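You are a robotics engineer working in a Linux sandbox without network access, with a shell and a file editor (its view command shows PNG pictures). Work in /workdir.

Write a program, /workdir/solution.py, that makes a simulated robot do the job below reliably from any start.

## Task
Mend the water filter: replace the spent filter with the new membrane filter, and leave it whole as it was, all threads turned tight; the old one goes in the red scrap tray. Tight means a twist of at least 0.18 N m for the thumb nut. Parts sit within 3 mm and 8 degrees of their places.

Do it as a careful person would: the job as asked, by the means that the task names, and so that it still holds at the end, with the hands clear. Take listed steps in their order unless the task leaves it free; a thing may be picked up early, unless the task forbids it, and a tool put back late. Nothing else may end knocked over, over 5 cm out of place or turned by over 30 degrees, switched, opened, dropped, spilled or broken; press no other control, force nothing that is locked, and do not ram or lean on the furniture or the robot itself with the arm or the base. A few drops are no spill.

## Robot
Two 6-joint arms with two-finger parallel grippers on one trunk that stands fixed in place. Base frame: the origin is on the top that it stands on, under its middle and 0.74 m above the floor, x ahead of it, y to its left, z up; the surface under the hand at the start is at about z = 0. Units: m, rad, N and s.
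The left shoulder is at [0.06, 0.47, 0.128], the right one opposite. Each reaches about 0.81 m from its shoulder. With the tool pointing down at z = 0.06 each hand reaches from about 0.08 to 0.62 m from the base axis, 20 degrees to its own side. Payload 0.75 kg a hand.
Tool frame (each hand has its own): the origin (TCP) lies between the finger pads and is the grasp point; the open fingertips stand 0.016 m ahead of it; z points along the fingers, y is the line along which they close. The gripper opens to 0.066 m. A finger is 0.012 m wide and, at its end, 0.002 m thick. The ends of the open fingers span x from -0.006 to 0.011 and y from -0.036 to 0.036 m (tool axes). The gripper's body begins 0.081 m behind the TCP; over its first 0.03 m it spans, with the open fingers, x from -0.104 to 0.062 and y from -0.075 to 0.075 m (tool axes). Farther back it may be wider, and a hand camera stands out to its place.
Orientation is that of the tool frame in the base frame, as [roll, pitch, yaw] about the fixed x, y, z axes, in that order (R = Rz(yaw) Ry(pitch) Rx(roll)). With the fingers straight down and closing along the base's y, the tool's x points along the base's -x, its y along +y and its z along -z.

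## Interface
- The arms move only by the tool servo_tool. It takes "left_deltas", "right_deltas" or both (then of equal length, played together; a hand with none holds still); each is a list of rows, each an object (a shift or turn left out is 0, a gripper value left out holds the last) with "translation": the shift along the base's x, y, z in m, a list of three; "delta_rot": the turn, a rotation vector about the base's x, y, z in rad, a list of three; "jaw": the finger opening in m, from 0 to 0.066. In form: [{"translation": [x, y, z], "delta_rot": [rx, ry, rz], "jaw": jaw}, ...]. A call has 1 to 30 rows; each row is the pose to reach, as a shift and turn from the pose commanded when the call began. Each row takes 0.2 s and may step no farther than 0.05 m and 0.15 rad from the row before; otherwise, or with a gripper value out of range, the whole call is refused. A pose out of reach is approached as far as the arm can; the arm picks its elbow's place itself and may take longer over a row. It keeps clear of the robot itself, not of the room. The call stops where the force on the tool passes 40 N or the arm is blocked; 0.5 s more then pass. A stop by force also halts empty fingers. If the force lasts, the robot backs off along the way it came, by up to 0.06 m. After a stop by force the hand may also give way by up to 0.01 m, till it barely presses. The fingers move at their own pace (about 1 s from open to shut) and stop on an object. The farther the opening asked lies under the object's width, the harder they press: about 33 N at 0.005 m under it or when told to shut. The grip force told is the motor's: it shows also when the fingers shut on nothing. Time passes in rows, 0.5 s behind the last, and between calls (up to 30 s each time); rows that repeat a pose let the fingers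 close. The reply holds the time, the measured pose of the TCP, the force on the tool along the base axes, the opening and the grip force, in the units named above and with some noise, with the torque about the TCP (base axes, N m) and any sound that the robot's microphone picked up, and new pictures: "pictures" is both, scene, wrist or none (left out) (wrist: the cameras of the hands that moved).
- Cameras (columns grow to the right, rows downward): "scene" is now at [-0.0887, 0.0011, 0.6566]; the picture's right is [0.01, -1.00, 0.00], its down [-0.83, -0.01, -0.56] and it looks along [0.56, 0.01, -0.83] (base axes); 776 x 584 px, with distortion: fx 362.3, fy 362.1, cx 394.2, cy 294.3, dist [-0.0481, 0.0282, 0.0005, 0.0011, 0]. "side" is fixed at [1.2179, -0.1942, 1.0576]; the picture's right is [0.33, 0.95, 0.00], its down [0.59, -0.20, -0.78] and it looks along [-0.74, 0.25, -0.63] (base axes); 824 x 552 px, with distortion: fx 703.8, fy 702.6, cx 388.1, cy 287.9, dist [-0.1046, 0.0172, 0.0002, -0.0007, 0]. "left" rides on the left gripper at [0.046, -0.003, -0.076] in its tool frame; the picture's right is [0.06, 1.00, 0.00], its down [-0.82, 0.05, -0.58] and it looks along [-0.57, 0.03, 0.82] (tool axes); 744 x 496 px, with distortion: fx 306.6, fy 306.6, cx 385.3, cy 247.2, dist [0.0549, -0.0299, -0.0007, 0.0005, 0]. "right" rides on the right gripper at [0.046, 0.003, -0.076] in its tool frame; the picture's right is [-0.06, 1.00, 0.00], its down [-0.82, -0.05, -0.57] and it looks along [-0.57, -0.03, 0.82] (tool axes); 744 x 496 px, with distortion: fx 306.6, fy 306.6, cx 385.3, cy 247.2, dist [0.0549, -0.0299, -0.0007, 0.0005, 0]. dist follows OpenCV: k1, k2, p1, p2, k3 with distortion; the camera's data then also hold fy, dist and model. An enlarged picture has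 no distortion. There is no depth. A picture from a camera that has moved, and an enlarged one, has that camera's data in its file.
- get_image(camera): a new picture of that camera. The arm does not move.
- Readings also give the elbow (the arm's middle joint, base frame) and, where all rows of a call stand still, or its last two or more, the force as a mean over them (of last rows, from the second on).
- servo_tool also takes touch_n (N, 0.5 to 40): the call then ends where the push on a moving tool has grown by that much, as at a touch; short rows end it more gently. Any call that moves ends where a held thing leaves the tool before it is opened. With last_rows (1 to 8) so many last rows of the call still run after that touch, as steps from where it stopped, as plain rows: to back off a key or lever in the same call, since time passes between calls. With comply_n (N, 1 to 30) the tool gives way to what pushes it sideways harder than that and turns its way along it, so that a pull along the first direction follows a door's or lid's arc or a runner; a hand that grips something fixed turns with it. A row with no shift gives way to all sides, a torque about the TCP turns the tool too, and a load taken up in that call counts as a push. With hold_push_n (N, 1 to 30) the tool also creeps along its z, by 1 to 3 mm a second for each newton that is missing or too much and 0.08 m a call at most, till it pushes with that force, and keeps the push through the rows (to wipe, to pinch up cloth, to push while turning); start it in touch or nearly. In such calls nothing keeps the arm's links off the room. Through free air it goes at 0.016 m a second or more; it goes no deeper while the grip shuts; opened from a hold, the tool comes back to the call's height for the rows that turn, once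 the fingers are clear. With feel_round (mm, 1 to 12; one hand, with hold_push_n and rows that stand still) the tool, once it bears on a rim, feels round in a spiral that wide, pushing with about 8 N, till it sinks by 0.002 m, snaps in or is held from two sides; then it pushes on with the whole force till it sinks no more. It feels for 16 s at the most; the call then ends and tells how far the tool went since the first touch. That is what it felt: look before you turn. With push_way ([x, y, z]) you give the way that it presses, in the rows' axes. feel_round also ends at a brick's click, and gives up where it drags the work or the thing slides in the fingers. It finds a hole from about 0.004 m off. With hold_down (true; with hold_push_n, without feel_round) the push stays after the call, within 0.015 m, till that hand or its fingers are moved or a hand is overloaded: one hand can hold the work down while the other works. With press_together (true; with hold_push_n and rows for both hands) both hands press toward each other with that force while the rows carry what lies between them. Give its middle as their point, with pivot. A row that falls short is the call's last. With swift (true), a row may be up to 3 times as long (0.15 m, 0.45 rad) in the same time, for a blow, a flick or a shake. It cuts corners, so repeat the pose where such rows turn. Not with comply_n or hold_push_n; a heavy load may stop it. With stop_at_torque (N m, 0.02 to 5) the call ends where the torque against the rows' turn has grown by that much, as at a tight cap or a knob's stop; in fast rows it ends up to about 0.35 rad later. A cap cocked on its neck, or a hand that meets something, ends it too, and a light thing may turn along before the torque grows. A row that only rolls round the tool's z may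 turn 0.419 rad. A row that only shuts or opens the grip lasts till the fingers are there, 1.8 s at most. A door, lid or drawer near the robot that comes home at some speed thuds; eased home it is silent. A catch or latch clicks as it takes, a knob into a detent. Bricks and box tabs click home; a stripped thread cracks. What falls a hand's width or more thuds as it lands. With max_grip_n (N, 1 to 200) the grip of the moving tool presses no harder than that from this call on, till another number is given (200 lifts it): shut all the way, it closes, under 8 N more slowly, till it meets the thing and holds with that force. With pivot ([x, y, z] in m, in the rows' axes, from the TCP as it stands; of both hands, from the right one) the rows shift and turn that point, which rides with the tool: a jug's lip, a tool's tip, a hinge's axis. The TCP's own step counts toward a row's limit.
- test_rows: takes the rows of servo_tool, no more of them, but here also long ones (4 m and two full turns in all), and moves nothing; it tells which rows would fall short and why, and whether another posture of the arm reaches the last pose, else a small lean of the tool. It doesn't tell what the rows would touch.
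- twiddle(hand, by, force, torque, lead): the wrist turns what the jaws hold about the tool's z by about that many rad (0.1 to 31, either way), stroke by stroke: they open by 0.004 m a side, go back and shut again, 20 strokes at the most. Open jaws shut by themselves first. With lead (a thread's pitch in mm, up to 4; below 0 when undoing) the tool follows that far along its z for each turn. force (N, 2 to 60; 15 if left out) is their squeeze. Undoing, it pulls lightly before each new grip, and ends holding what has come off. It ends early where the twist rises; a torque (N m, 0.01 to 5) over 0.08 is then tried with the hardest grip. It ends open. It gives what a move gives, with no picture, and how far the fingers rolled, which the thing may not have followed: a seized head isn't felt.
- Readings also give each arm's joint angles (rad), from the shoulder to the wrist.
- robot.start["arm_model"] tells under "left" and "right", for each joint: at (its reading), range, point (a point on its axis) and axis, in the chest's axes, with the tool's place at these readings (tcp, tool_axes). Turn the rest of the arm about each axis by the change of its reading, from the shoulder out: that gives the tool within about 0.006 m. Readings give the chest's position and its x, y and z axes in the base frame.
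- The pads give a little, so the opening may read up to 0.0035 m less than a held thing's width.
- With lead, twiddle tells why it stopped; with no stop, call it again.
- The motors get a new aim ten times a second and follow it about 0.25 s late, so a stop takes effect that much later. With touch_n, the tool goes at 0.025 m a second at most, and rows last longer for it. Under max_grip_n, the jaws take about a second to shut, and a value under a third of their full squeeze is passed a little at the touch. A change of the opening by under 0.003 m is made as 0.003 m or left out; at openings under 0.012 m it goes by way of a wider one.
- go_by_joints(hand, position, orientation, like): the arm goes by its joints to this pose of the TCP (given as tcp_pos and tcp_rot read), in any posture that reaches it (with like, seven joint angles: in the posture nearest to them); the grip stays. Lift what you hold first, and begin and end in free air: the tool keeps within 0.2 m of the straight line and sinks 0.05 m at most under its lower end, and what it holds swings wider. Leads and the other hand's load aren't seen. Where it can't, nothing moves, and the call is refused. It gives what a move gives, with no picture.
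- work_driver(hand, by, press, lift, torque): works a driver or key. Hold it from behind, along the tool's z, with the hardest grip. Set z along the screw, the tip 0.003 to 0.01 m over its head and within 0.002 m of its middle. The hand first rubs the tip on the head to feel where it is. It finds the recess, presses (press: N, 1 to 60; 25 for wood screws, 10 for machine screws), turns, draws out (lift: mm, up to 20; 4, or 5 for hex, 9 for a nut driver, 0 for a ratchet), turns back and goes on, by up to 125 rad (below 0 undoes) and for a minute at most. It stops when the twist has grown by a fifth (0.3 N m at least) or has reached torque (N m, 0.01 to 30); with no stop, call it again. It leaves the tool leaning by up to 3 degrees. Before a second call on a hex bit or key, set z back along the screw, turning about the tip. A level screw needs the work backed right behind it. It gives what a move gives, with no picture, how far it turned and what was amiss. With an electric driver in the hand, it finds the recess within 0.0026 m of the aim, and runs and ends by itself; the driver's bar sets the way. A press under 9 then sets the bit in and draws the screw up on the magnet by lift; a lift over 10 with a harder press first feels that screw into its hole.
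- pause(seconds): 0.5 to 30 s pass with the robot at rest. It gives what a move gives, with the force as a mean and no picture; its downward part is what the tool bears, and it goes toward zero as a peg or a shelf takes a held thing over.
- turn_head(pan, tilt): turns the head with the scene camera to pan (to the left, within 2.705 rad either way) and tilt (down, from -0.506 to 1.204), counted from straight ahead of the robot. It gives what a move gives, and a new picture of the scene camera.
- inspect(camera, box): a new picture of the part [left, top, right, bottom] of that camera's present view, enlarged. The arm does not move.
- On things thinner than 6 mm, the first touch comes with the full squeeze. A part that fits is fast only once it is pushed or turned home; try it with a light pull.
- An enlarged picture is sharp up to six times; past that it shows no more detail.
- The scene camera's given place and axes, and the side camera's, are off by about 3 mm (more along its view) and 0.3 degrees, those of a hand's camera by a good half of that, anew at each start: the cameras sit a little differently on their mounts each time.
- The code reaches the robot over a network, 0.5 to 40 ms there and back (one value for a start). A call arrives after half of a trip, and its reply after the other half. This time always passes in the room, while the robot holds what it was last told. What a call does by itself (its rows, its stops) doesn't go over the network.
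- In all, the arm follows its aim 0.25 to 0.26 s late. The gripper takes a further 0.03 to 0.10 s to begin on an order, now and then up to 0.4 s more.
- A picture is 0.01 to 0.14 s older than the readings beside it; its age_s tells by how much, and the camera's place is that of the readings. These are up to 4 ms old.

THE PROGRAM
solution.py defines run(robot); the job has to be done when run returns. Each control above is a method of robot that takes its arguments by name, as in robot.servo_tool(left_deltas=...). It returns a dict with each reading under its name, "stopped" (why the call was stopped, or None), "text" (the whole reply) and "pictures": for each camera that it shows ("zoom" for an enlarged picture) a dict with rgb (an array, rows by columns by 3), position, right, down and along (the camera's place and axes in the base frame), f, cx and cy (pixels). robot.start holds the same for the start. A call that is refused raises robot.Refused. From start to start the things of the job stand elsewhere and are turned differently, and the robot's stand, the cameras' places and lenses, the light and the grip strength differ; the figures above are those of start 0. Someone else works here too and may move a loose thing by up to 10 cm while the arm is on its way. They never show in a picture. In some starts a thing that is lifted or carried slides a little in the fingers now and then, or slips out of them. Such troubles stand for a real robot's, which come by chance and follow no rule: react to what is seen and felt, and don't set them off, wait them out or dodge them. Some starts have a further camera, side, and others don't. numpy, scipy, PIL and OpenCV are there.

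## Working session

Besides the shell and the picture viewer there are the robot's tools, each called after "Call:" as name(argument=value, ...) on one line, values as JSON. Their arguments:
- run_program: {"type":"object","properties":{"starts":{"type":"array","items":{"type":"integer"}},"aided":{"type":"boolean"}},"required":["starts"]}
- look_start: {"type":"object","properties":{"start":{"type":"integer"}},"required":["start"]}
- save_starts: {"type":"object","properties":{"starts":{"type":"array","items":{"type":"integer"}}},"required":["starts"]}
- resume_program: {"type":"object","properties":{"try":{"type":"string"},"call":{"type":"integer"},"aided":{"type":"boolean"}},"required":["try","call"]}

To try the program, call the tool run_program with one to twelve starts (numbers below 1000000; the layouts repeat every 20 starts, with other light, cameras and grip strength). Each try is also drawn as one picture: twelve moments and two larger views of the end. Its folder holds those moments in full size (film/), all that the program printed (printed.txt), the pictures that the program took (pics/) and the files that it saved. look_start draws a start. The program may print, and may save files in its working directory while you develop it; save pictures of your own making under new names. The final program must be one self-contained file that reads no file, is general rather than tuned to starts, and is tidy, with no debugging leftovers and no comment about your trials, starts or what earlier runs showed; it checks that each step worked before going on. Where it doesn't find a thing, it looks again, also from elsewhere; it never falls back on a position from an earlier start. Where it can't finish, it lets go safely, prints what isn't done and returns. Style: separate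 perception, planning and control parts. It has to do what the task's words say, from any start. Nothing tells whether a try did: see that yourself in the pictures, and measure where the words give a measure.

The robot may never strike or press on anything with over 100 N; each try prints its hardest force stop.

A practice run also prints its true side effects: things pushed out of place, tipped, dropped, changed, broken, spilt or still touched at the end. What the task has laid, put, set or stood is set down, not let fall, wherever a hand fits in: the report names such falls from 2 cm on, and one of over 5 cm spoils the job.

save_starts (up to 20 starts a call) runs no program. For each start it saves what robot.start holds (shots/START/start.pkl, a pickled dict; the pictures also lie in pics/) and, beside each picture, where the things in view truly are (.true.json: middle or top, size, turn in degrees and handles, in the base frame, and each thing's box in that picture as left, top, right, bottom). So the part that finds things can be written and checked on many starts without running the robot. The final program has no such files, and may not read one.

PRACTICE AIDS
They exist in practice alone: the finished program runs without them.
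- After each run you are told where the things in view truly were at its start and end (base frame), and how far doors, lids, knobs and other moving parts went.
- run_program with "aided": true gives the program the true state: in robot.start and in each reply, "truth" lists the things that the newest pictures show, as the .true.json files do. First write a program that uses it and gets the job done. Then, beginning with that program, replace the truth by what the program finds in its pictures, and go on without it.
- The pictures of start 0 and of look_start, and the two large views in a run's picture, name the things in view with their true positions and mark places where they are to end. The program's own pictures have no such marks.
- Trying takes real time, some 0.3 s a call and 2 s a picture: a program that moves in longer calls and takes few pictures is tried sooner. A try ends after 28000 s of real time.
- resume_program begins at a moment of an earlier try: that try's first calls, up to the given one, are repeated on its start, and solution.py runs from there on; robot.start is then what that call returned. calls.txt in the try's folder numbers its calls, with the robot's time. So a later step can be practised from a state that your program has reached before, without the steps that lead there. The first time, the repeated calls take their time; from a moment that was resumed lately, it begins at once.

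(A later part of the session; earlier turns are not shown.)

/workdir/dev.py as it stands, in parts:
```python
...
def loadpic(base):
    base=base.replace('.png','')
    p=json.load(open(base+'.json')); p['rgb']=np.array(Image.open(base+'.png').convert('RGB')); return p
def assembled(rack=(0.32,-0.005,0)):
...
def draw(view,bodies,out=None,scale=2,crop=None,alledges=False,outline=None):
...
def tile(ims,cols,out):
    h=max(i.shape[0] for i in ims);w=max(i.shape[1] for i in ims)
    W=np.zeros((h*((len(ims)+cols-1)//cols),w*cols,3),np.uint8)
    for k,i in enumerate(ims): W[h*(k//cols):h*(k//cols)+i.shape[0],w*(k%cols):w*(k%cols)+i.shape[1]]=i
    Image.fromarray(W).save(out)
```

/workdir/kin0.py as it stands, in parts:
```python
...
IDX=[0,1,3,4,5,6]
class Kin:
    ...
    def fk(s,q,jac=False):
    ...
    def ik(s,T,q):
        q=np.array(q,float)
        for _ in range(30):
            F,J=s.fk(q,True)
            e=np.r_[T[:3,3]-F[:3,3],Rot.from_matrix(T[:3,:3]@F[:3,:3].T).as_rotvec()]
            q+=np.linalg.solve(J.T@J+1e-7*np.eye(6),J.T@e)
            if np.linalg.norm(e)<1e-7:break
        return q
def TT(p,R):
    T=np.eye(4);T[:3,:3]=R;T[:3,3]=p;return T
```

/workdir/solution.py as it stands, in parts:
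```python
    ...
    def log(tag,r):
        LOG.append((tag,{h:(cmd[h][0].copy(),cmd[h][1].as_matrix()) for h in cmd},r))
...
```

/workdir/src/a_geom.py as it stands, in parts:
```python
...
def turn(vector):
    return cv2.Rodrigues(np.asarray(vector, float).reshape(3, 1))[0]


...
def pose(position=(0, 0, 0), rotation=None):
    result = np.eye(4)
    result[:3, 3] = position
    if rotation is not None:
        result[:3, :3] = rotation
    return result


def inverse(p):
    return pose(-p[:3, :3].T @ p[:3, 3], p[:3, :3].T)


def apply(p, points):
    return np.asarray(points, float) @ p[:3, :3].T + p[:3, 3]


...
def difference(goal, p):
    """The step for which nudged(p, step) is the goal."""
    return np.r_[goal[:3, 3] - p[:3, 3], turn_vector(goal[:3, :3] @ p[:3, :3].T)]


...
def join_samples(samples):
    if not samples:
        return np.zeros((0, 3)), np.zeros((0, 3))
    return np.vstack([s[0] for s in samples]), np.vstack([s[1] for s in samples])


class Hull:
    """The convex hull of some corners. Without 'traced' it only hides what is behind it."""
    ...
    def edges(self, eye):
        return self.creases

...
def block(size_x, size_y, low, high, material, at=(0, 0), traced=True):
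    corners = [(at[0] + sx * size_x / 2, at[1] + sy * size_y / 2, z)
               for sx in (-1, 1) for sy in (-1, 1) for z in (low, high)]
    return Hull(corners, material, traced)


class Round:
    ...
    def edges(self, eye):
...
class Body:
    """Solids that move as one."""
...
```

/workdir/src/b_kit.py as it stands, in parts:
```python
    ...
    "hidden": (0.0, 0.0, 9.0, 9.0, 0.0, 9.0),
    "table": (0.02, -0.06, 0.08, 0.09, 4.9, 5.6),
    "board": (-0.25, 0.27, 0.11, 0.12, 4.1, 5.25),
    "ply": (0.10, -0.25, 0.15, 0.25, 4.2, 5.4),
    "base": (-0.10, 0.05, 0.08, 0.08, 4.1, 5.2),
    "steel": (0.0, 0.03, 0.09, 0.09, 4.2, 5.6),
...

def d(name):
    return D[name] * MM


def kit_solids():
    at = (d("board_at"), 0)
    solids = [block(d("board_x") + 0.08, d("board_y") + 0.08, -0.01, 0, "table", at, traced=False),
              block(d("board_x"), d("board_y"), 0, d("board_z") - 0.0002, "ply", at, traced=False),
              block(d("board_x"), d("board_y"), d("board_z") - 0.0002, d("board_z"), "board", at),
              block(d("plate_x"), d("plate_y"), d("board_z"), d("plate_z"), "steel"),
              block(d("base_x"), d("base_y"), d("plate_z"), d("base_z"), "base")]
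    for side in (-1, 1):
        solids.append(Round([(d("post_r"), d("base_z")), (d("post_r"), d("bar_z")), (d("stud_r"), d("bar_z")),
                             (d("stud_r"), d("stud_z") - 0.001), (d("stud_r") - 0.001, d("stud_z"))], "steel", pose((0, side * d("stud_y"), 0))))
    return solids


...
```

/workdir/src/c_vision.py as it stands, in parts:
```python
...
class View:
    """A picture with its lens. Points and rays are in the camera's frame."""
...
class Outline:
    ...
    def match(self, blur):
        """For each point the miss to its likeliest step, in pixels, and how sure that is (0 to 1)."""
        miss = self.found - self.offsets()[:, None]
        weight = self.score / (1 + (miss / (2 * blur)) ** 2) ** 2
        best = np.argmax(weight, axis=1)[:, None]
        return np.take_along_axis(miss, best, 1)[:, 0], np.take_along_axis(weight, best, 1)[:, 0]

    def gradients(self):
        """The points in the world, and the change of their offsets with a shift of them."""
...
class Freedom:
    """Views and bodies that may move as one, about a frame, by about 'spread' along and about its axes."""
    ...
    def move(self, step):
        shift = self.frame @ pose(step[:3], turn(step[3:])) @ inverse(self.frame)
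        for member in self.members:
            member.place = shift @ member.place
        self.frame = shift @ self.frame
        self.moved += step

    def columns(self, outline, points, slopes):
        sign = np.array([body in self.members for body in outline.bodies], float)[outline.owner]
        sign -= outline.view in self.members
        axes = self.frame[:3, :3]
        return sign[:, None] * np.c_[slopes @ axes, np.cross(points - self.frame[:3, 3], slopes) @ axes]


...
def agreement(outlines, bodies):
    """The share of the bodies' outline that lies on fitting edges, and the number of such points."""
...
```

View /workdir/v/a.png

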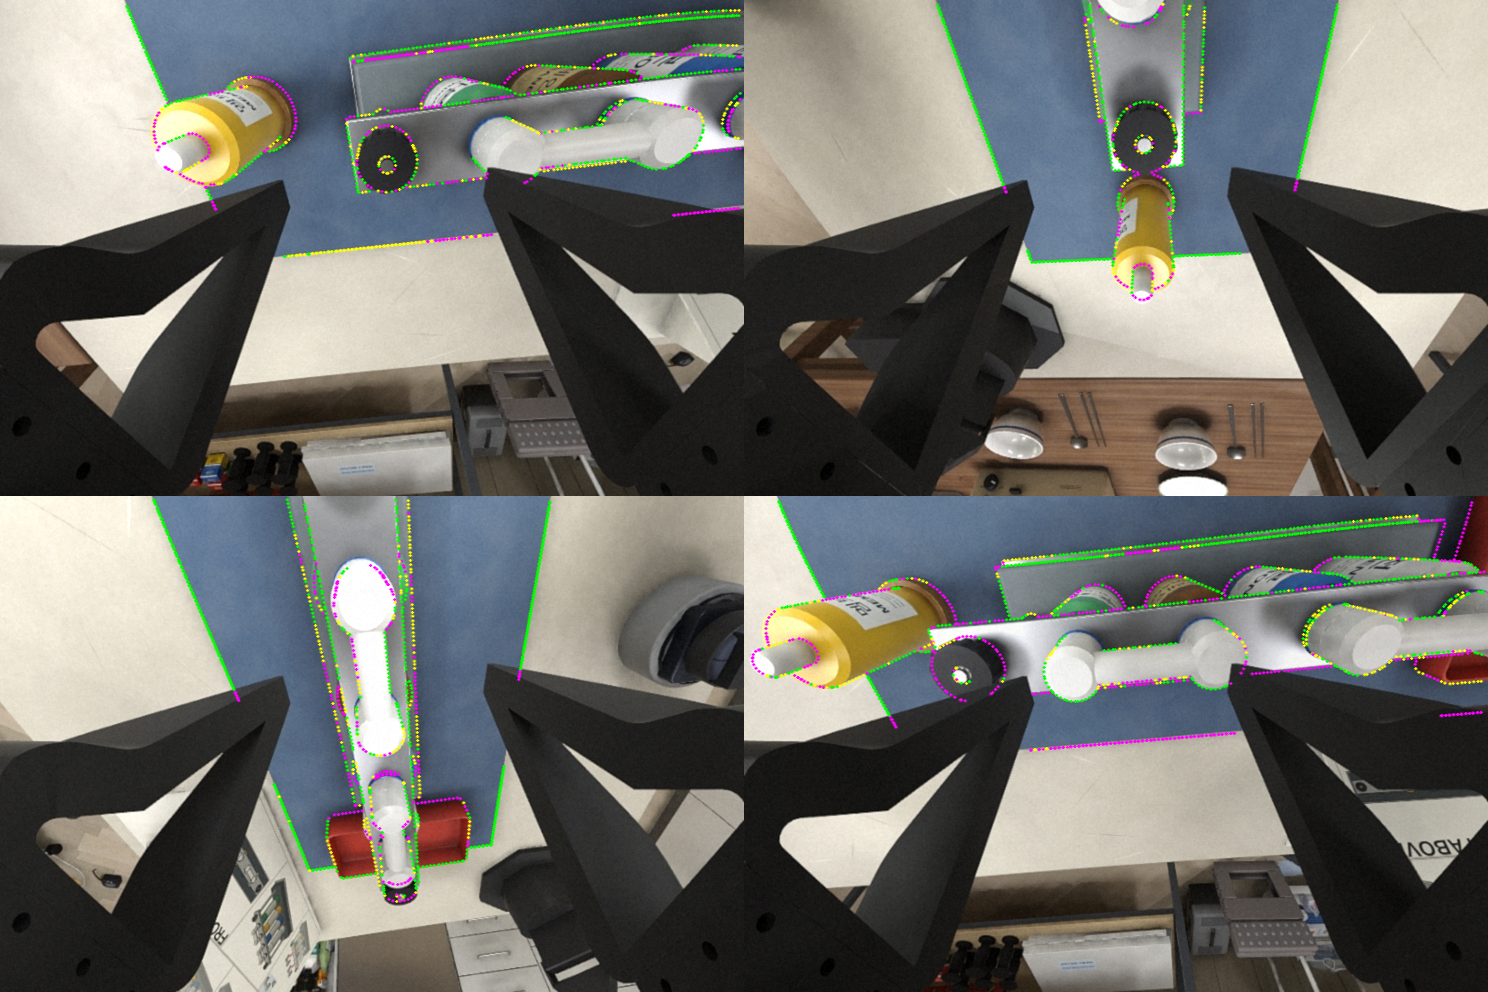

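```bash
cd /workdir; cat > ba.py <<'EOF'
import dev
from dev import *
dev.EDGE_STEP=1.00037e-3
def bundle(groups, build, names, reaches=(4,3,2), sig=2.0, weights=None):
    """groups: list of dict(views=[...], extra=..., spread); build(g)->bodies. one camera freedom per group"""
    D0={n:D[n] for n in names}
    for reach in reaches:
        n=len(names); H=np.eye(n)/sig**2; g=np.array([(D0[k]-D[k]) for k in names])/sig**2
        tot=[];store=[]
        for G in groups:
            B=build(G)
            F=Freedom(G['views']+G.get('riders',[]),G['views'][0].place,G.get('spread',[.01]*3+[.03]*3))
            outs=fit([(v,B) for v in G['views']],[F],(reach,))
            A=[];b=[];W=[]
            for o in outs:
                miss,w=o.match(max(0.4,reach/5)); pts,sl=o.gradients()
                Jc=F.columns(o,pts,sl); Jd=np.zeros((len(miss),n))
                def world(B2):
                    P=[]
                    for bd in B2:
                        eye=apply(inverse(bd.place),o.view.place[:3,3])
                        for s in bd.solids: P.append(apply(bd.place,s.edges(eye)[0]))
                    return np.vstack(P)
                o.base=world(B); o.world=world; o.sl=sl
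                A.append([Jc,Jd]);b.append(miss);W.append(w)
            for k,nm in enumerate(names):
                D[nm]+=1e-3; B2=build(G); D[nm]-=1e-3
                for o,a in zip(outs,A):
                    P2=o.world(B2)
                    if len(P2)==len(o.base): a[1][:,k]=np.sum((P2-o.base)[o.index]*o.sl,1)/1e-3
            Jc=np.vstack([a[0] for a in A]);Jd=np.vstack([a[1] for a in A]);b=np.concatenate(b);W=np.concatenate(W)
            Hcc=(Jc.T*W)@Jc+np.diag(1/F.spread**2);Hcd=(Jc.T*W)@Jd
            X=np.linalg.solve(Hcc,np.c_[Hcd,(Jc.T*W)@b])
            H+=(Jd.T*W)@Jd-Hcd.T@X[:,:-1]; g+=(Jd.T*W)@b-Hcd.T@X[:,-1]
            store.append((F,X)); tot.append(agreement(outs,B)[0]); G['rms']=np.sqrt(np.sum(W*b*b)/np.sum(W))
        st=np.linalg.solve(H,g); sd=np.sqrt(np.diag(np.linalg.inv(H)))
        for F,X in store: F.move(X[:,-1]-X[:,:-1]@st)
        for k,nm in enumerate(names): D[nm]+=st[k]
        print(reach,'agree %.3f rms %.3f'%(np.mean(tot),np.mean([G['rms'] for G in groups])),flush=True)
    print(', '.join('%s=%.2f(%.2f)'%(nm,D[nm],s) for nm,s in zip(names,sd)))
EOF
cat > t3.py <<'EOF'
from ba import *
def tool(r,h): return pose(r[h+'_tcp_pos'],Rotation.from_euler('xyz',r[h+'_tcp_rot']).as_matrix())
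def fingers(jaw):
    out=[]
    for s in(-1,1):
        c=[(0.009,0,0.020),(-0.006,0,0.020),(0.009,.002,0.020),(-0.006,.002,0.020),(-0.017,0,-0.055),(0.02,0.01,-0.03),(0.025,0.05,-0.05),(-0.02,0.04,-0.08),(-0.02,0,-0.08)]
        out.append(Hull([(x,s*(jaw/2+y),z) for x,y,z in c],'hidden',False))
    return out
dev.PIXEL_ORIGIN=float(sys.argv[1])
res=pickle.load(open('v/res3.pkl','rb'))
groups=[]
for h,r,pl in res[::1]:
    v=View(r['pictures'][h]); v.place=pl.copy(); hand=Body('hand',fingers(.066),pl@inverse(v.told)@tool(r,h))
    groups.append(dict(views=[v],riders=[hand]))
groups=[g for i,g in enumerate(groups) if i%15 in (0,1,2,3,4,6,8,12)]
groups.append(dict(views=[View(loadpic(f'runs/002_start0/pics/{n}')) for n in ('003_zoom','004_zoom','001_scene')],spread=[.004]*3+[.005]*3))
groups.append(dict(views=[View(loadpic(f'runs/002_start0/pics/{n}')) for n in ('006_zoom','000_side')],spread=[.004]*3+[.005]*3))
for G in groups[-2:]:
    F=Freedom(G['views'],G['views'][0].place,G['spread']); fit([(v,assembled()) for v in G['views']],[F],(20,10))
def build(G):
    B=assembled()+G.get('riders',[])
    if len(sys.argv)>2:
        for i in (3,4): B[0].solids[i].creases=join_samples([])
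    return B
names=[n for n in D if n not in ('stud_y','fil_z','board_z','nip_h','link_z','stud_r','tray_h','ring_ri')]
bundle(groups,build,names,(4,4,3,2,2))
pickle.dump((dict(D),[[v.place for v in G['views']] for G in groups]),open('v/ba3_%s.pkl'%sys.argv[1],'wb'))
for G in groups[-2:]: print(difference(G['views'][0].place,G['views'][0].told)*1e3)
tile([draw(groups[i]['views'][0],build(groups[i]),scale=2,crop=(130,20,744,260),alledges=2) for i in (0,7,15)],1,'v/a%s.png'%sys.argv[1])
EOF
time (python3 t3.py 0 x > v/o1.txt & python3 t3.py -0.5 x > v/o2.txt; wait); cat v/o1.txt v/o2.txt
```

```text
4 agree 0.426 rms 0.919
4 agree 0.429 rms 0.914Traceback (most recent call last):
  File "/workdir/t3.py", line 26, in <module>
    bundle(groups,build,names,(4,4,3,2,2))
    ~~~~~~^^^^^^^^^^^^^^^^^^^^^^^^^^^^^^^^
  File "/workdir/ba.py", line 33, in bundle
    X=np.linalg.solve(Hcc,np.c_[Hcd,(Jc.T*W)@b])
    r = gufunc(a, b, signature=signature)
    raise LinAlgError("Singular matrix")
numpy.linalg.LinAlgError: Singular matrix
<string>:207: RuntimeWarning: invalid value encountered in sqrt
<string>:150: RuntimeWarning: overflow encountered in square
/workdir/ba.py:35: RuntimeWarning: invalid value encountered in scalar divide
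  store.append((F,X)); tot.append(agreement(outs,B)[0]); G['rms']=np.sqrt(np.sum(W*b*b)/np.sum(W))
Traceback (most recent call last):
  File "/workdir/t3.py", line 26, in <module>
    bundle(groups,build,names,(4,4,3,2,2))
    ~~~~~~^^^^^^^^^^^^^^^^^^^^^^^^^^^^^^^^
  File "/workdir/ba.py", line 13, in bundle
    outs=fit([(v,B) for v in G['views']],[F],(reach,))
  File "<string>", line 206, in fit
numpy.linalg.LinAlgError: Singular matrix

real	0m16.536s
user	0m27.964s
sys	0m0.468s
```

```bash
cd /workdir; python3 - <<'EOF'
s=open('src/c_vision.py').read()
s=s.replace("""        shift = self.frame @ pose(step[:3], turn(step[3:])) @ inverse(self.frame)
        for member in self.members:
            member.place = shift @ member.place
        self.frame = shift @ self.frame
""","""        after = tidied(self.frame @ pose(step[:3], turn(step[3:])))
        for member in self.members:
            member.place = tidied(after @ inverse(self.frame) @ member.place)
        self.frame = after
""")
open('src/c_vision.py','w').write(s)
s=open('src/a_geom.py').read()
s=s.replace('''def apply(p, points):''','''def tidied(p):
    """The pose with rounding errors taken out of its rotation."""
    rotation = p[:3, :3]
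    return pose(p[:3, 3], rotation @ (3 * np.eye(3) - rotation.T @ rotation) / 2)


def apply(p, points):''')
open('src/a_geom.py','w').write(s)
EOF
export OMP_NUM_THREADS=1 OPENBLAS_NUM_THREADS=1; python3 t2.py | cut -c1-64,110-125 | head -15; time (python3 t3.py 0 x > v/o1.txt & python3 t3.py -0.5 x > v/o2.txt; wait); cat v/o1.txt v/o2.txt
```

```text
[[ -59.55 -816.79 -573.85   46.42]
 [ 998.22  -47.25  -36.34    2.7 ]
 [   2.57 -575.    818.15  -76.81]
 [   0.      0.      0.   1000.  ]]
(283, 181) [  7.42 -34.    19.93]
(290, 207) [ -0.9  -33.    17.22]
(200, 480) [-15.4  -33.   -55.76]
(490, 169) [ 7.67 34.   19.57]
(484, 195) [-1.01 33.   18.71]
(600, 470) [-12.73  33.   -56.41]
r  32.0 -15.2  23.7 | dp  -1.9  -4.4   4.6 dr   1.1   3.8  -2.5  | 0.70 830 0.08
r  31.9 -15.3  23.4 | dp  -2.7  -4.1   8.7 dr   1.4   3.8  -2.5  | 0.81 606 0.07
r  31.8 -15.4  23.3 | dp  -1.5  -3.7   8.2 dr   1.2   4.1  -2.6  | 0.85 540 0.06
r  31.9 -15.2  23.2 | dp  -3.4  -6.2   7.9 dr   1.8   3.7  -2.7  | 0.81 769 0.08
r  31.7 -15.4  23.4 | dp  -1.9  -5.5   8.8 dr   1.5   4.1  -2.6  | 0.77 829 0.07
4 agree 0.764 rms 0.505
4 agree 0.823 rms 0.457
3 agree 0.876 rms 0.348
2 agree 0.887 rms 0.271
2 agree 0.890 rms 0.265
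board_x=306.19(0.11), board_y=676.21(0.29), board_at=-9.55(0.07), plate_x=92.00(2.00), plate_y=344.00(2.00), plate_z=11.00(2.00), base_x=84.00(2.00), base_y=336.00(2.00), base_z=42.44(0.11), post_r=6.95(0.04), stud_z=176.23(0.14), pitch=63.04(0.02), fil_r=24.02(0.03), fil_h=125.45(0.24), fil_ch=4.14(0.31), fil_cr=4.34(0.16), nip_r=7.91(0.17), nip_ch=2.40(0.72), nip_cr=1.30(0.33), bar_x=37.07(0.06), bar_y=335.43(0.12), bar_z=148.53(0.09), bar_h=8.93(0.10), nut_r=14.54(0.04), nut_z=159.93(0.36), nut_h=14.68(0.59), nut_ch=0.61(0.27), link_r=12.51(0.02), link_h=34.01(0.12), link_ch=2.90(0.14), link_cr=2.77(0.12), seal_h=4.76(0.07), seal_r=12.45(0.04), pipe_r=7.54(0.02), pipe_z=25.83(0.09), ring_r=29.84(0.14), ring_z=22.68(0.69), ring_y=-260.28(0.14), tray_x=199.63(0.24), tray_y=103.37(0.22), tray_at=268.14(0.14)
[-1.46 -0.34  0.28 -2.68  3.67 -0.58]
[-1.41  1.79  1.35  0.27 -0.    0.57]
4 agree 0.768 rms 0.499
4 agree 0.828 rms 0.449
3 agree 0.878 rms 0.340
2 agree 0.891 rms 0.264
2 agree 0.892 rms 0.258
board_x=306.20(0.11), board_y=675.87(0.28), board_at=-9.50(0.07), plate_x=92.00(2.00), plate_y=344.00(2.00), plate_z=11.00(2.00), base_x=84.00(2.00), base_y=336.00(2.00), base_z=42.50(0.11), post_r=6.94(0.04), stud_z=176.23(0.14), pitch=63.05(0.02), fil_r=24.03(0.03), fil_h=124.97(0.29), fil_ch=3.91(0.36), fil_cr=4.23(0.15), nip_r=7.90(0.16), nip_ch=2.60(0.79), nip_cr=1.38(0.31), bar_x=37.06(0.06), bar_y=335.37(0.12), bar_z=148.51(0.09), bar_h=8.97(0.10), nut_r=14.56(0.04), nut_z=160.04(0.39), nut_h=14.60(0.64), nut_ch=0.69(0.29), link_r=12.51(0.02), link_h=34.08(0.43), link_ch=3.13(0.43), link_cr=2.87(0.41), seal_h=4.76(0.07), seal_r=12.45(0.04), pipe_r=7.54(0.02), pipe_z=25.83(0.09), ring_r=29.92(0.14), ring_z=22.61(0.70), ring_y=-260.25(0.15), tray_x=199.55(0.24), tray_y=103.18(0.22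), tray_at=268.14(0.14)
[-1.63 -0.72  0.23 -2.02  3.17 -0.08]
[-1.32  2.    1.19 -0.11  0.42  0.62]
real	0m48.864s
user	1m35.816s
sys	0m0.495s
```

View /workdir/v/a-0.5.png

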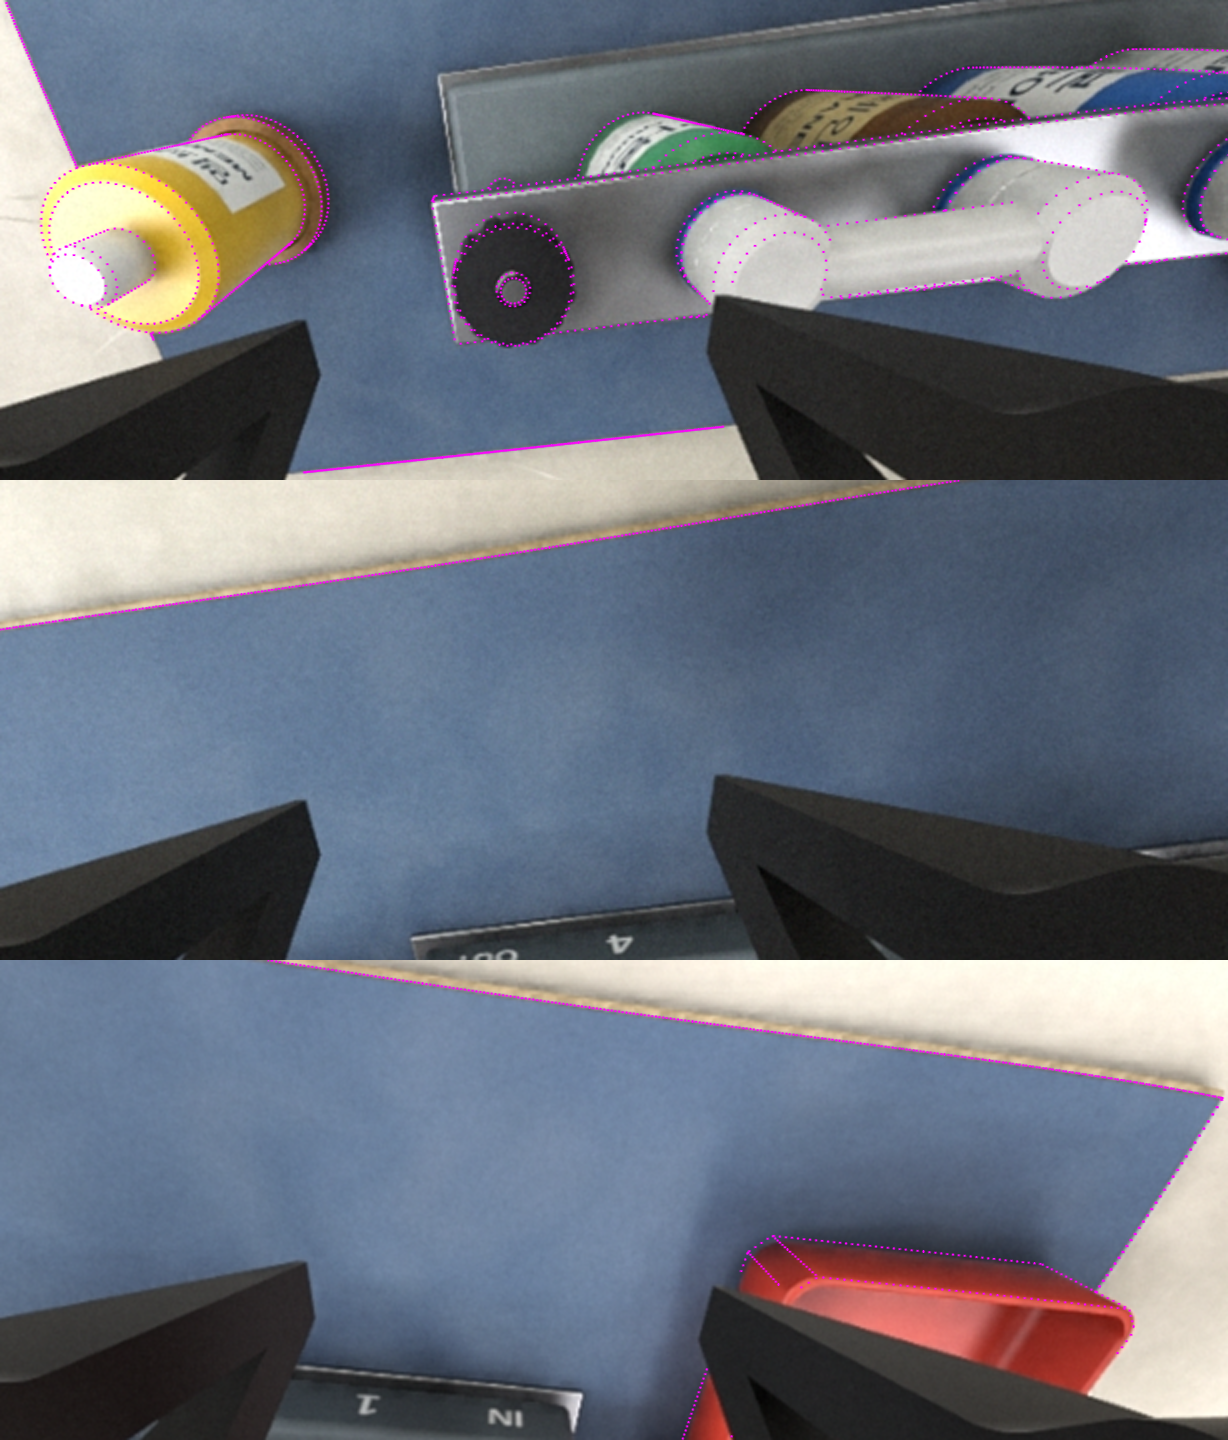

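```bash
cd /workdir; export OMP_NUM_THREADS=1 OPENBLAS_NUM_THREADS=1; python3 - <<'EOF'
s=open('src/b_kit.py').read()
i=s.index('PIXEL_ORIGIN'); j=s.index('def d(name)')
s=s[:i]+'''PIXEL_ORIGIN = -0.5

D = dict(board_x=306.1, board_y=676, board_z=9, board_at=-9.6, plate_x=91.5, plate_y=343.5, plate_z=11,
         base_x=83, base_y=335, base_z=42.5, post_r=7, stud_r=4, stud_z=176.2, stud_y=150,
         pitch=63, fil_r=24, fil_z=23, fil_h=125, fil_ch=4, fil_cr=4.2, nip_r=7.9, nip_h=149, nip_ch=2.5, nip_cr=1.4,
         bar_x=37.1, bar_y=335.4, bar_z=148.5, bar_h=9, nut_r=14.55, nut_z=159.5, nut_h=15, nut_ch=0.7,
         link_r=12.5, link_z=158, link_h=34, link_ch=3, link_cr=2.8, seal_h=4.7, seal_r=12.45, pipe_r=7.5, pipe_z=25.8,
         ring_r=30, ring_ri=25, ring_z=23, ring_y=-260.2, tray_x=199.6, tray_y=103.3, tray_h=35, tray_at=268.1)


'''+s[j:]
s=s.replace('''block(d("board_x"), d("board_y"), 0, d("board_z") - 0.0002''','''block(d("board_x")+0.004, d("board_y")+0.004, 0, d("board_z") - 0.0002''')
s=s.replace('''d("base_z"), "base")]''','''d("base_z"), "base", traced=False)]''')
s=s.replace('''"ply": (0.10, -0.25, 0.15, 0.25, 4.2, 5.4),\n''','')
s=s.replace('''"table": (0.02, -0.06, 0.08, 0.09, 4.9, 5.6)''','''"table": (0.04, -0.10, 0.09, 0.14, 4.8, 5.6)''').replace('"ply"','"table"')
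open('src/b_kit.py','w').write(s)
EOF
sed -i 's/bundle(groups,build,names,(4,4,3,2,2))/bundle(groups,build,names,(5,3,2,2))/' t3.py
python3 t2.py > v/o0.txt; python3 t3.py -0.5; cat > t4.py <<'EOF'
from dev import *
from kin0 import Kin,IDX
from scipy.optimize import least_squares
res=pickle.load(open('v/res3.pkl','rb'))
st=pickle.load(open('shots/0/start.pkl','rb'))
def tool(r,h): return pose(r[h+'_tcp_pos'],Rotation.from_euler('xyz',r[h+'_tcp_rot']).as_matrix())
a=lambda v:' '.join('%5.1f'%x for x in v)
for h in('right','left'):
    K=Kin(st['arm_model'][h],np.array(st['chest position']))
    S=[]
    for hh,r,pl in res:
        if hh!=h: continue
        v=View(r['pictures'][h]); T=tool(r,h); M=inverse(T)@v.told
        S.append((K.ik(T,np.array(r[h+'_joint angles'])[IDX]),pl@inverse(M),T))
    def f(x):
        out=[]
        for q,Tt,T in S:
            e=difference(Tt,K.fk(q+x[:6])@pose(x[6:9],turn(x[9:12])))
            out.append(np.r_[e[:3]*1e3,e[3:]/DEG])
        return np.array(out)
    w=np.array([1,1,1,4,4,4])
    o=least_squares(lambda x:np.r_[(f(x)*w).ravel(),x[6:9]/0.003,x[9:]/0.004],np.zeros(12))
    print(h,'dq deg',o.x[:6]/DEG,'mount',o.x[6:9]*1e3,o.x[9:]/DEG)
    for (q,Tt,T),e in zip(S,f(o.x)):
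        print(a(T[:3,3]*100),'|',a(e),'| dq',a((K.ik(Tt@inverse(pose(o.x[6:9],turn(o.x[9:12]))),q)-q)/DEG))
EOF
python3 t4.py
```

```text
5 agree 0.897 rms 0.385
3 agree 0.899 rms 0.309
2 agree 0.897 rms 0.259
2 agree 0.897 rms 0.257
board_x=305.60(0.09), board_y=675.27(0.26), board_at=-9.71(0.05), plate_x=91.27(0.12), plate_y=343.75(0.14), plate_z=11.36(0.43), base_x=83.00(2.00), base_y=335.00(2.00), base_z=42.14(0.11), post_r=6.93(0.04), stud_z=175.97(0.15), pitch=63.04(0.02), fil_r=24.04(0.03), fil_h=125.31(0.22), fil_ch=4.55(0.31), fil_cr=4.10(0.15), nip_r=7.97(0.16), nip_ch=2.88(0.92), nip_cr=1.60(0.30), bar_x=37.00(0.06), bar_y=335.48(0.11), bar_z=148.23(0.08), bar_h=9.00(0.10), nut_r=14.63(0.04), nut_z=161.37(0.25), nut_h=12.42(0.28), nut_ch=0.21(0.07), link_r=12.51(0.02), link_h=33.86(0.37), link_ch=3.18(0.37), link_cr=2.89(0.35), seal_h=4.56(0.07), seal_r=12.52(0.03), pipe_r=7.53(0.02), pipe_z=25.59(0.08), ring_r=29.89(0.14), ring_z=22.49(0.67), ring_y=-260.07(0.14), tray_x=199.07(0.24), tray_y=103.02(0.21), tray_at=267.93(0.13)
[-1.03 -0.89  0.28 -1.84  4.2   0.08]
[-0.    1.32  0.79 -0.08  1.26  0.02]
right dq deg [-2.08 -0.13  0.06  4.    1.58  0.88] mount [-0.55 -0.16 -2.93] [ 0.01 -0.1  -0.  ]
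 32.0 -15.2  23.7 |   0.6   0.5  -0.0   0.0   0.0   0.0 | dq  -2.1   0.0  -0.1   4.0   1.6   0.8
 31.9 -15.3  23.4 |   0.5   0.5   0.3   0.1  -0.0   0.1 | dq  -2.1  -0.0  -0.1   4.0   1.6   0.8
 31.8 -15.4  23.3 |   1.2   0.6   0.2   0.1   0.0   0.1 | dq  -2.2   0.1  -0.3   4.1   1.6   0.7
 31.9 -15.2  23.2 |   0.4   0.1   0.4   0.0  -0.0  -0.2 | dq  -2.1  -0.1  -0.1   4.0   1.6   1.0
 31.7 -15.4  23.4 |   0.6  -0.2   0.2   0.0  -0.0  -0.0 | dq  -2.2  -0.1  -0.0   4.0   1.6   0.9
 31.9  -7.0  23.7 |  -0.9  -1.1   0.2  -0.0  -0.1  -0.0 | dq  -2.0  -0.5   0.7   3.9   1.3   0.9
 32.0  -6.5  22.5 |  -0.9  -0.4   0.4   0.0   0.2   0.1 | dq  -2.1  -0.2   0.1   4.2   1.8   0.8
 31.9  -6.8  23.7 |  -1.0   0.3   0.1  -0.0  -0.0   0.1 | dq  -1.9  -0.2   0.2   4.0   1.5   0.9
 31.9  -6.8  23.7 |  -0.2   0.5   0.1   0.0  -0.1   0.1 | dq  -2.0  -0.1   0.0   4.0   1.5   0.9
 32.1  -2.1  22.2 |  -0.8   0.5   0.3  -0.0   0.3   0.1 | dq  -2.1   0.0  -0.2   4.2   1.9   0.9
 32.0 -14.8  22.4 |   0.6   0.4  -0.1   0.0   0.0  -0.0 | dq  -2.1  -0.0  -0.1   4.0   1.6   0.9
 22.2 -15.0  22.8 |   0.5  -1.2  -0.2  -0.0  -0.1  -0.1 | dq  -2.2  -0.3   0.3   3.9   1.5   0.8
 19.9 -12.2  12.9 |   0.3  -1.7  -0.6  -0.2  -0.1  -0.1 | dq  -2.1  -0.3   0.4   3.8   1.5   0.9
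 21.9 -15.2  22.2 |   0.0  -0.9  -0.8  -0.0  -0.1  -0.0 | dq  -2.1  -0.3   0.4   3.9   1.4   0.9
 35.6 -26.3  25.3 |   1.8   0.8   0.0   0.2   0.1   0.0 | dq  -2.2   0.2  -0.4   4.2   1.6   0.7
left dq deg [-0.95  0.26 -0.05  0.44  1.43  1.83] mount [ 0.47  0.4  -4.16] [ 0.11  0.24 -0.  ]
 31.7  15.5  23.3 |   0.4  -0.2  -0.1  -0.1   0.0  -0.1 | dq  -1.0   0.3  -0.1   0.5   1.4   1.7
 31.9  15.4  23.3 |   0.3  -0.2   0.6  -0.1  -0.1  -0.1 | dq  -1.0   0.2  -0.1   0.5   1.4   1.7
 31.8  15.3  23.3 |   1.0  -0.4   0.3  -0.1  -0.1  -0.0 | dq  -1.0   0.4  -0.3   0.4   1.5   1.7
 31.8  15.2  22.9 |   0.2  -0.5   0.1   0.1  -0.0   0.2 | dq  -0.9   0.4  -0.3   0.4   1.5   2.1
 31.8  15.3  23.2 |   0.4   0.5   0.1   0.1  -0.1   0.1 | dq  -1.0   0.3  -0.1   0.4   1.5   1.9
 31.9   6.9  23.7 |  -0.7   0.7   0.6   0.0  -0.1   0.1 | dq  -0.9   0.0   0.2   0.4   1.4   1.9
 32.0   6.5  22.5 |  -0.8  -0.2   0.0   0.2   0.2   0.1 | dq  -0.9   0.3  -0.2   0.5   1.7   2.1
 31.9   6.7  23.7 |  -0.6  -0.6   0.3   0.0  -0.0   0.0 | dq  -0.8   0.4  -0.3   0.4   1.6   2.0
 31.8   6.7  23.6 |   0.3  -1.0   0.5   0.1  -0.0  -0.1 | dq  -0.9   0.7  -0.8   0.4   1.9   1.8
 32.0   1.9  22.2 |  -0.5  -1.0   0.5   0.0   0.3   0.0 | dq  -0.9   0.5  -0.6   0.6   1.9   2.0
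 32.1  14.8  22.4 |   0.2  -0.6  -0.2  -0.1   0.0  -0.0 | dq  -0.9   0.4  -0.1   0.5   1.4   1.8
 22.1  15.1  22.7 |   0.5   1.5  -0.5  -0.0   0.0  -0.1 | dq  -1.2   0.1   0.3   0.5   1.3   1.5
 19.8  12.4  12.7 |   0.5   1.7  -0.6   0.2  -0.1   0.1 | dq  -1.1   0.1   0.2   0.3   1.4   1.9
 21.8  15.0  22.2 |   0.2   1.6  -0.9  -0.0   0.0  -0.1 | dq  -1.1  -0.0   0.4   0.5   1.2   1.5
 35.6  26.2  25.2 |   1.7  -0.6   0.2  -0.2   0.1  -0.1 | dq  -1.1   0.5  -0.4   0.7   1.4   1.6
```

```bash
cd /workdir; export OMP_NUM_THREADS=1; python3 -c "
import pickle,numpy as np
from kin0 import *
np.set_printoptions(precision=2,suppress=True,linewidth=200)
L=pickle.load(open('runs/003_start0/log.pkl','rb'))
st=L[0][2]
h='right'
K=Kin(st['arm_model'][h],np.array(st['chest position']))
E=[];W=[];Js=[];DQ=[];qp=None
for i,(tag,c,r) in enumerate(L):
    if i<2 or tag.startswith('pic'): continue
    qr=np.array(r[h+'_joint angles'])[IDX]
    qc=K.ik(TT(*c[h]),qr)
    E.append(qc-qr);W.append(np.r_[r[h+'_force'],r[h+'_torque']]);Js.append(K.fk(qr,True)[1]);DQ.append(qr-(qr if qp is None else qp));qp=qr
E=np.array(E);W=np.array(W);J=np.mean(Js,0);DQ=np.array(DQ)
A=np.c_[E,np.ones(len(E))]
X=np.linalg.lstsq(A,W,rcond=None)[0]
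print(X[:6].T); print('res',(A@X-W).std(0))
print('inv JT');print(np.linalg.inv(J.T)); print('pinv JvT'); print(np.linalg.pinv(J[:3].T)); print('pinv Jw');print(np.linalg.pinv(J[3:].T))
print('JT X');print(J.T@X[:6].T)
for j in range(6):
    up=E[DQ[:,j]>0.0025,j]*1e3;dn=E[DQ[:,j]<-0.0025,j]*1e3
    print(j,'up',len(up),up.mean().round(1),up.std().round(1),'down',len(dn),dn.mean().round(1),dn.std().round(1),'range',E[:,j].min()*1e3,E[:,j].max()*1e3)
"
```

```text
[[ 244.97 -303.26  698.76  -97.61  458.11  -16.48]
 [ -43.94 -363.38  833.7  -196.53  580.15  -28.84]
 [  62.06  -58.94  906.39 -175.98  452.02  -30.46]
 [  -2.59    0.36  -17.63   -0.06    3.68    5.77]
 [   5.63    0.37   14.15  -13.63   -8.11   -3.77]
 [   8.43    0.45    0.42    0.95   -0.12    1.74]]
res [2.01 2.46 2.43 0.1  0.09 0.03]
inv JT
[[-1.89  2.35 -3.21 -0.01  0.88 -1.88]
 [ 1.57  2.83 -3.87  0.01  1.04  1.57]
 [-0.    0.44 -3.96  0.    3.52  0.02]
 [-0.31 -0.56  0.77  0.64 -0.98 -0.24]
 [-0.38  0.47 -0.64  0.77  0.81 -0.28]
 [ 0.    0.   -0.   -0.    0.01 -1.  ]]
pinv JvT
[[-1.53  0.94 -1.29 -0.74 -1.56 -0.  ]
 [ 1.27  1.14 -1.56  0.62 -1.89 -0.  ]
 [-0.   -1.6  -1.18  0.   -0.   -0.  ]]
pinv Jw
[[-0.04 -0.26 -0.26  0.64 -0.26  0.04]
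 [-0.05  0.21  0.21  0.78  0.21  0.05]
 [ 0.5  -0.   -0.   -0.    0.   -0.5 ]]
JT X
[[ -79.79    1.34   -2.56  -19.4     6.63   -0.57]
 [  -4.77  -33.51 -214.21   37.03 -102.26    1.58]
 [ -32.96   95.08 -424.98   78.62 -263.45    7.57]
 [ -39.21    0.79   -0.6   -20.47    0.06   -0.18]
 [ -18.79   94.42 -193.79   33.84 -155.17   -0.33]
 [  -8.42   -0.43   -0.36   -0.94    0.08   -1.77]]
0 up 23 4.4 1.3 down 26 0.6 1.1 range -2.224384485564168 9.024879071168446
1 up 10 18.4 1.7 down 12 -15.4 1.4 range -18.432396667572903 23.63974848074338
2 up 48 1.3 2.8 down 46 -15.4 3.6 range -23.624437231093644 7.1971805191102245
3 up 18 -1.2 2.7 down 18 -4.9 3.2 range -11.22471012441396 3.848603126534492
4 up 37 2.9 3.4 down 41 -3.4 2.4 range -9.414984043130126 12.102098252910976
5 up 28 4.7 3.6 down 25 -3.5 2.6 range -7.560168171941273 12.435309480795521
```

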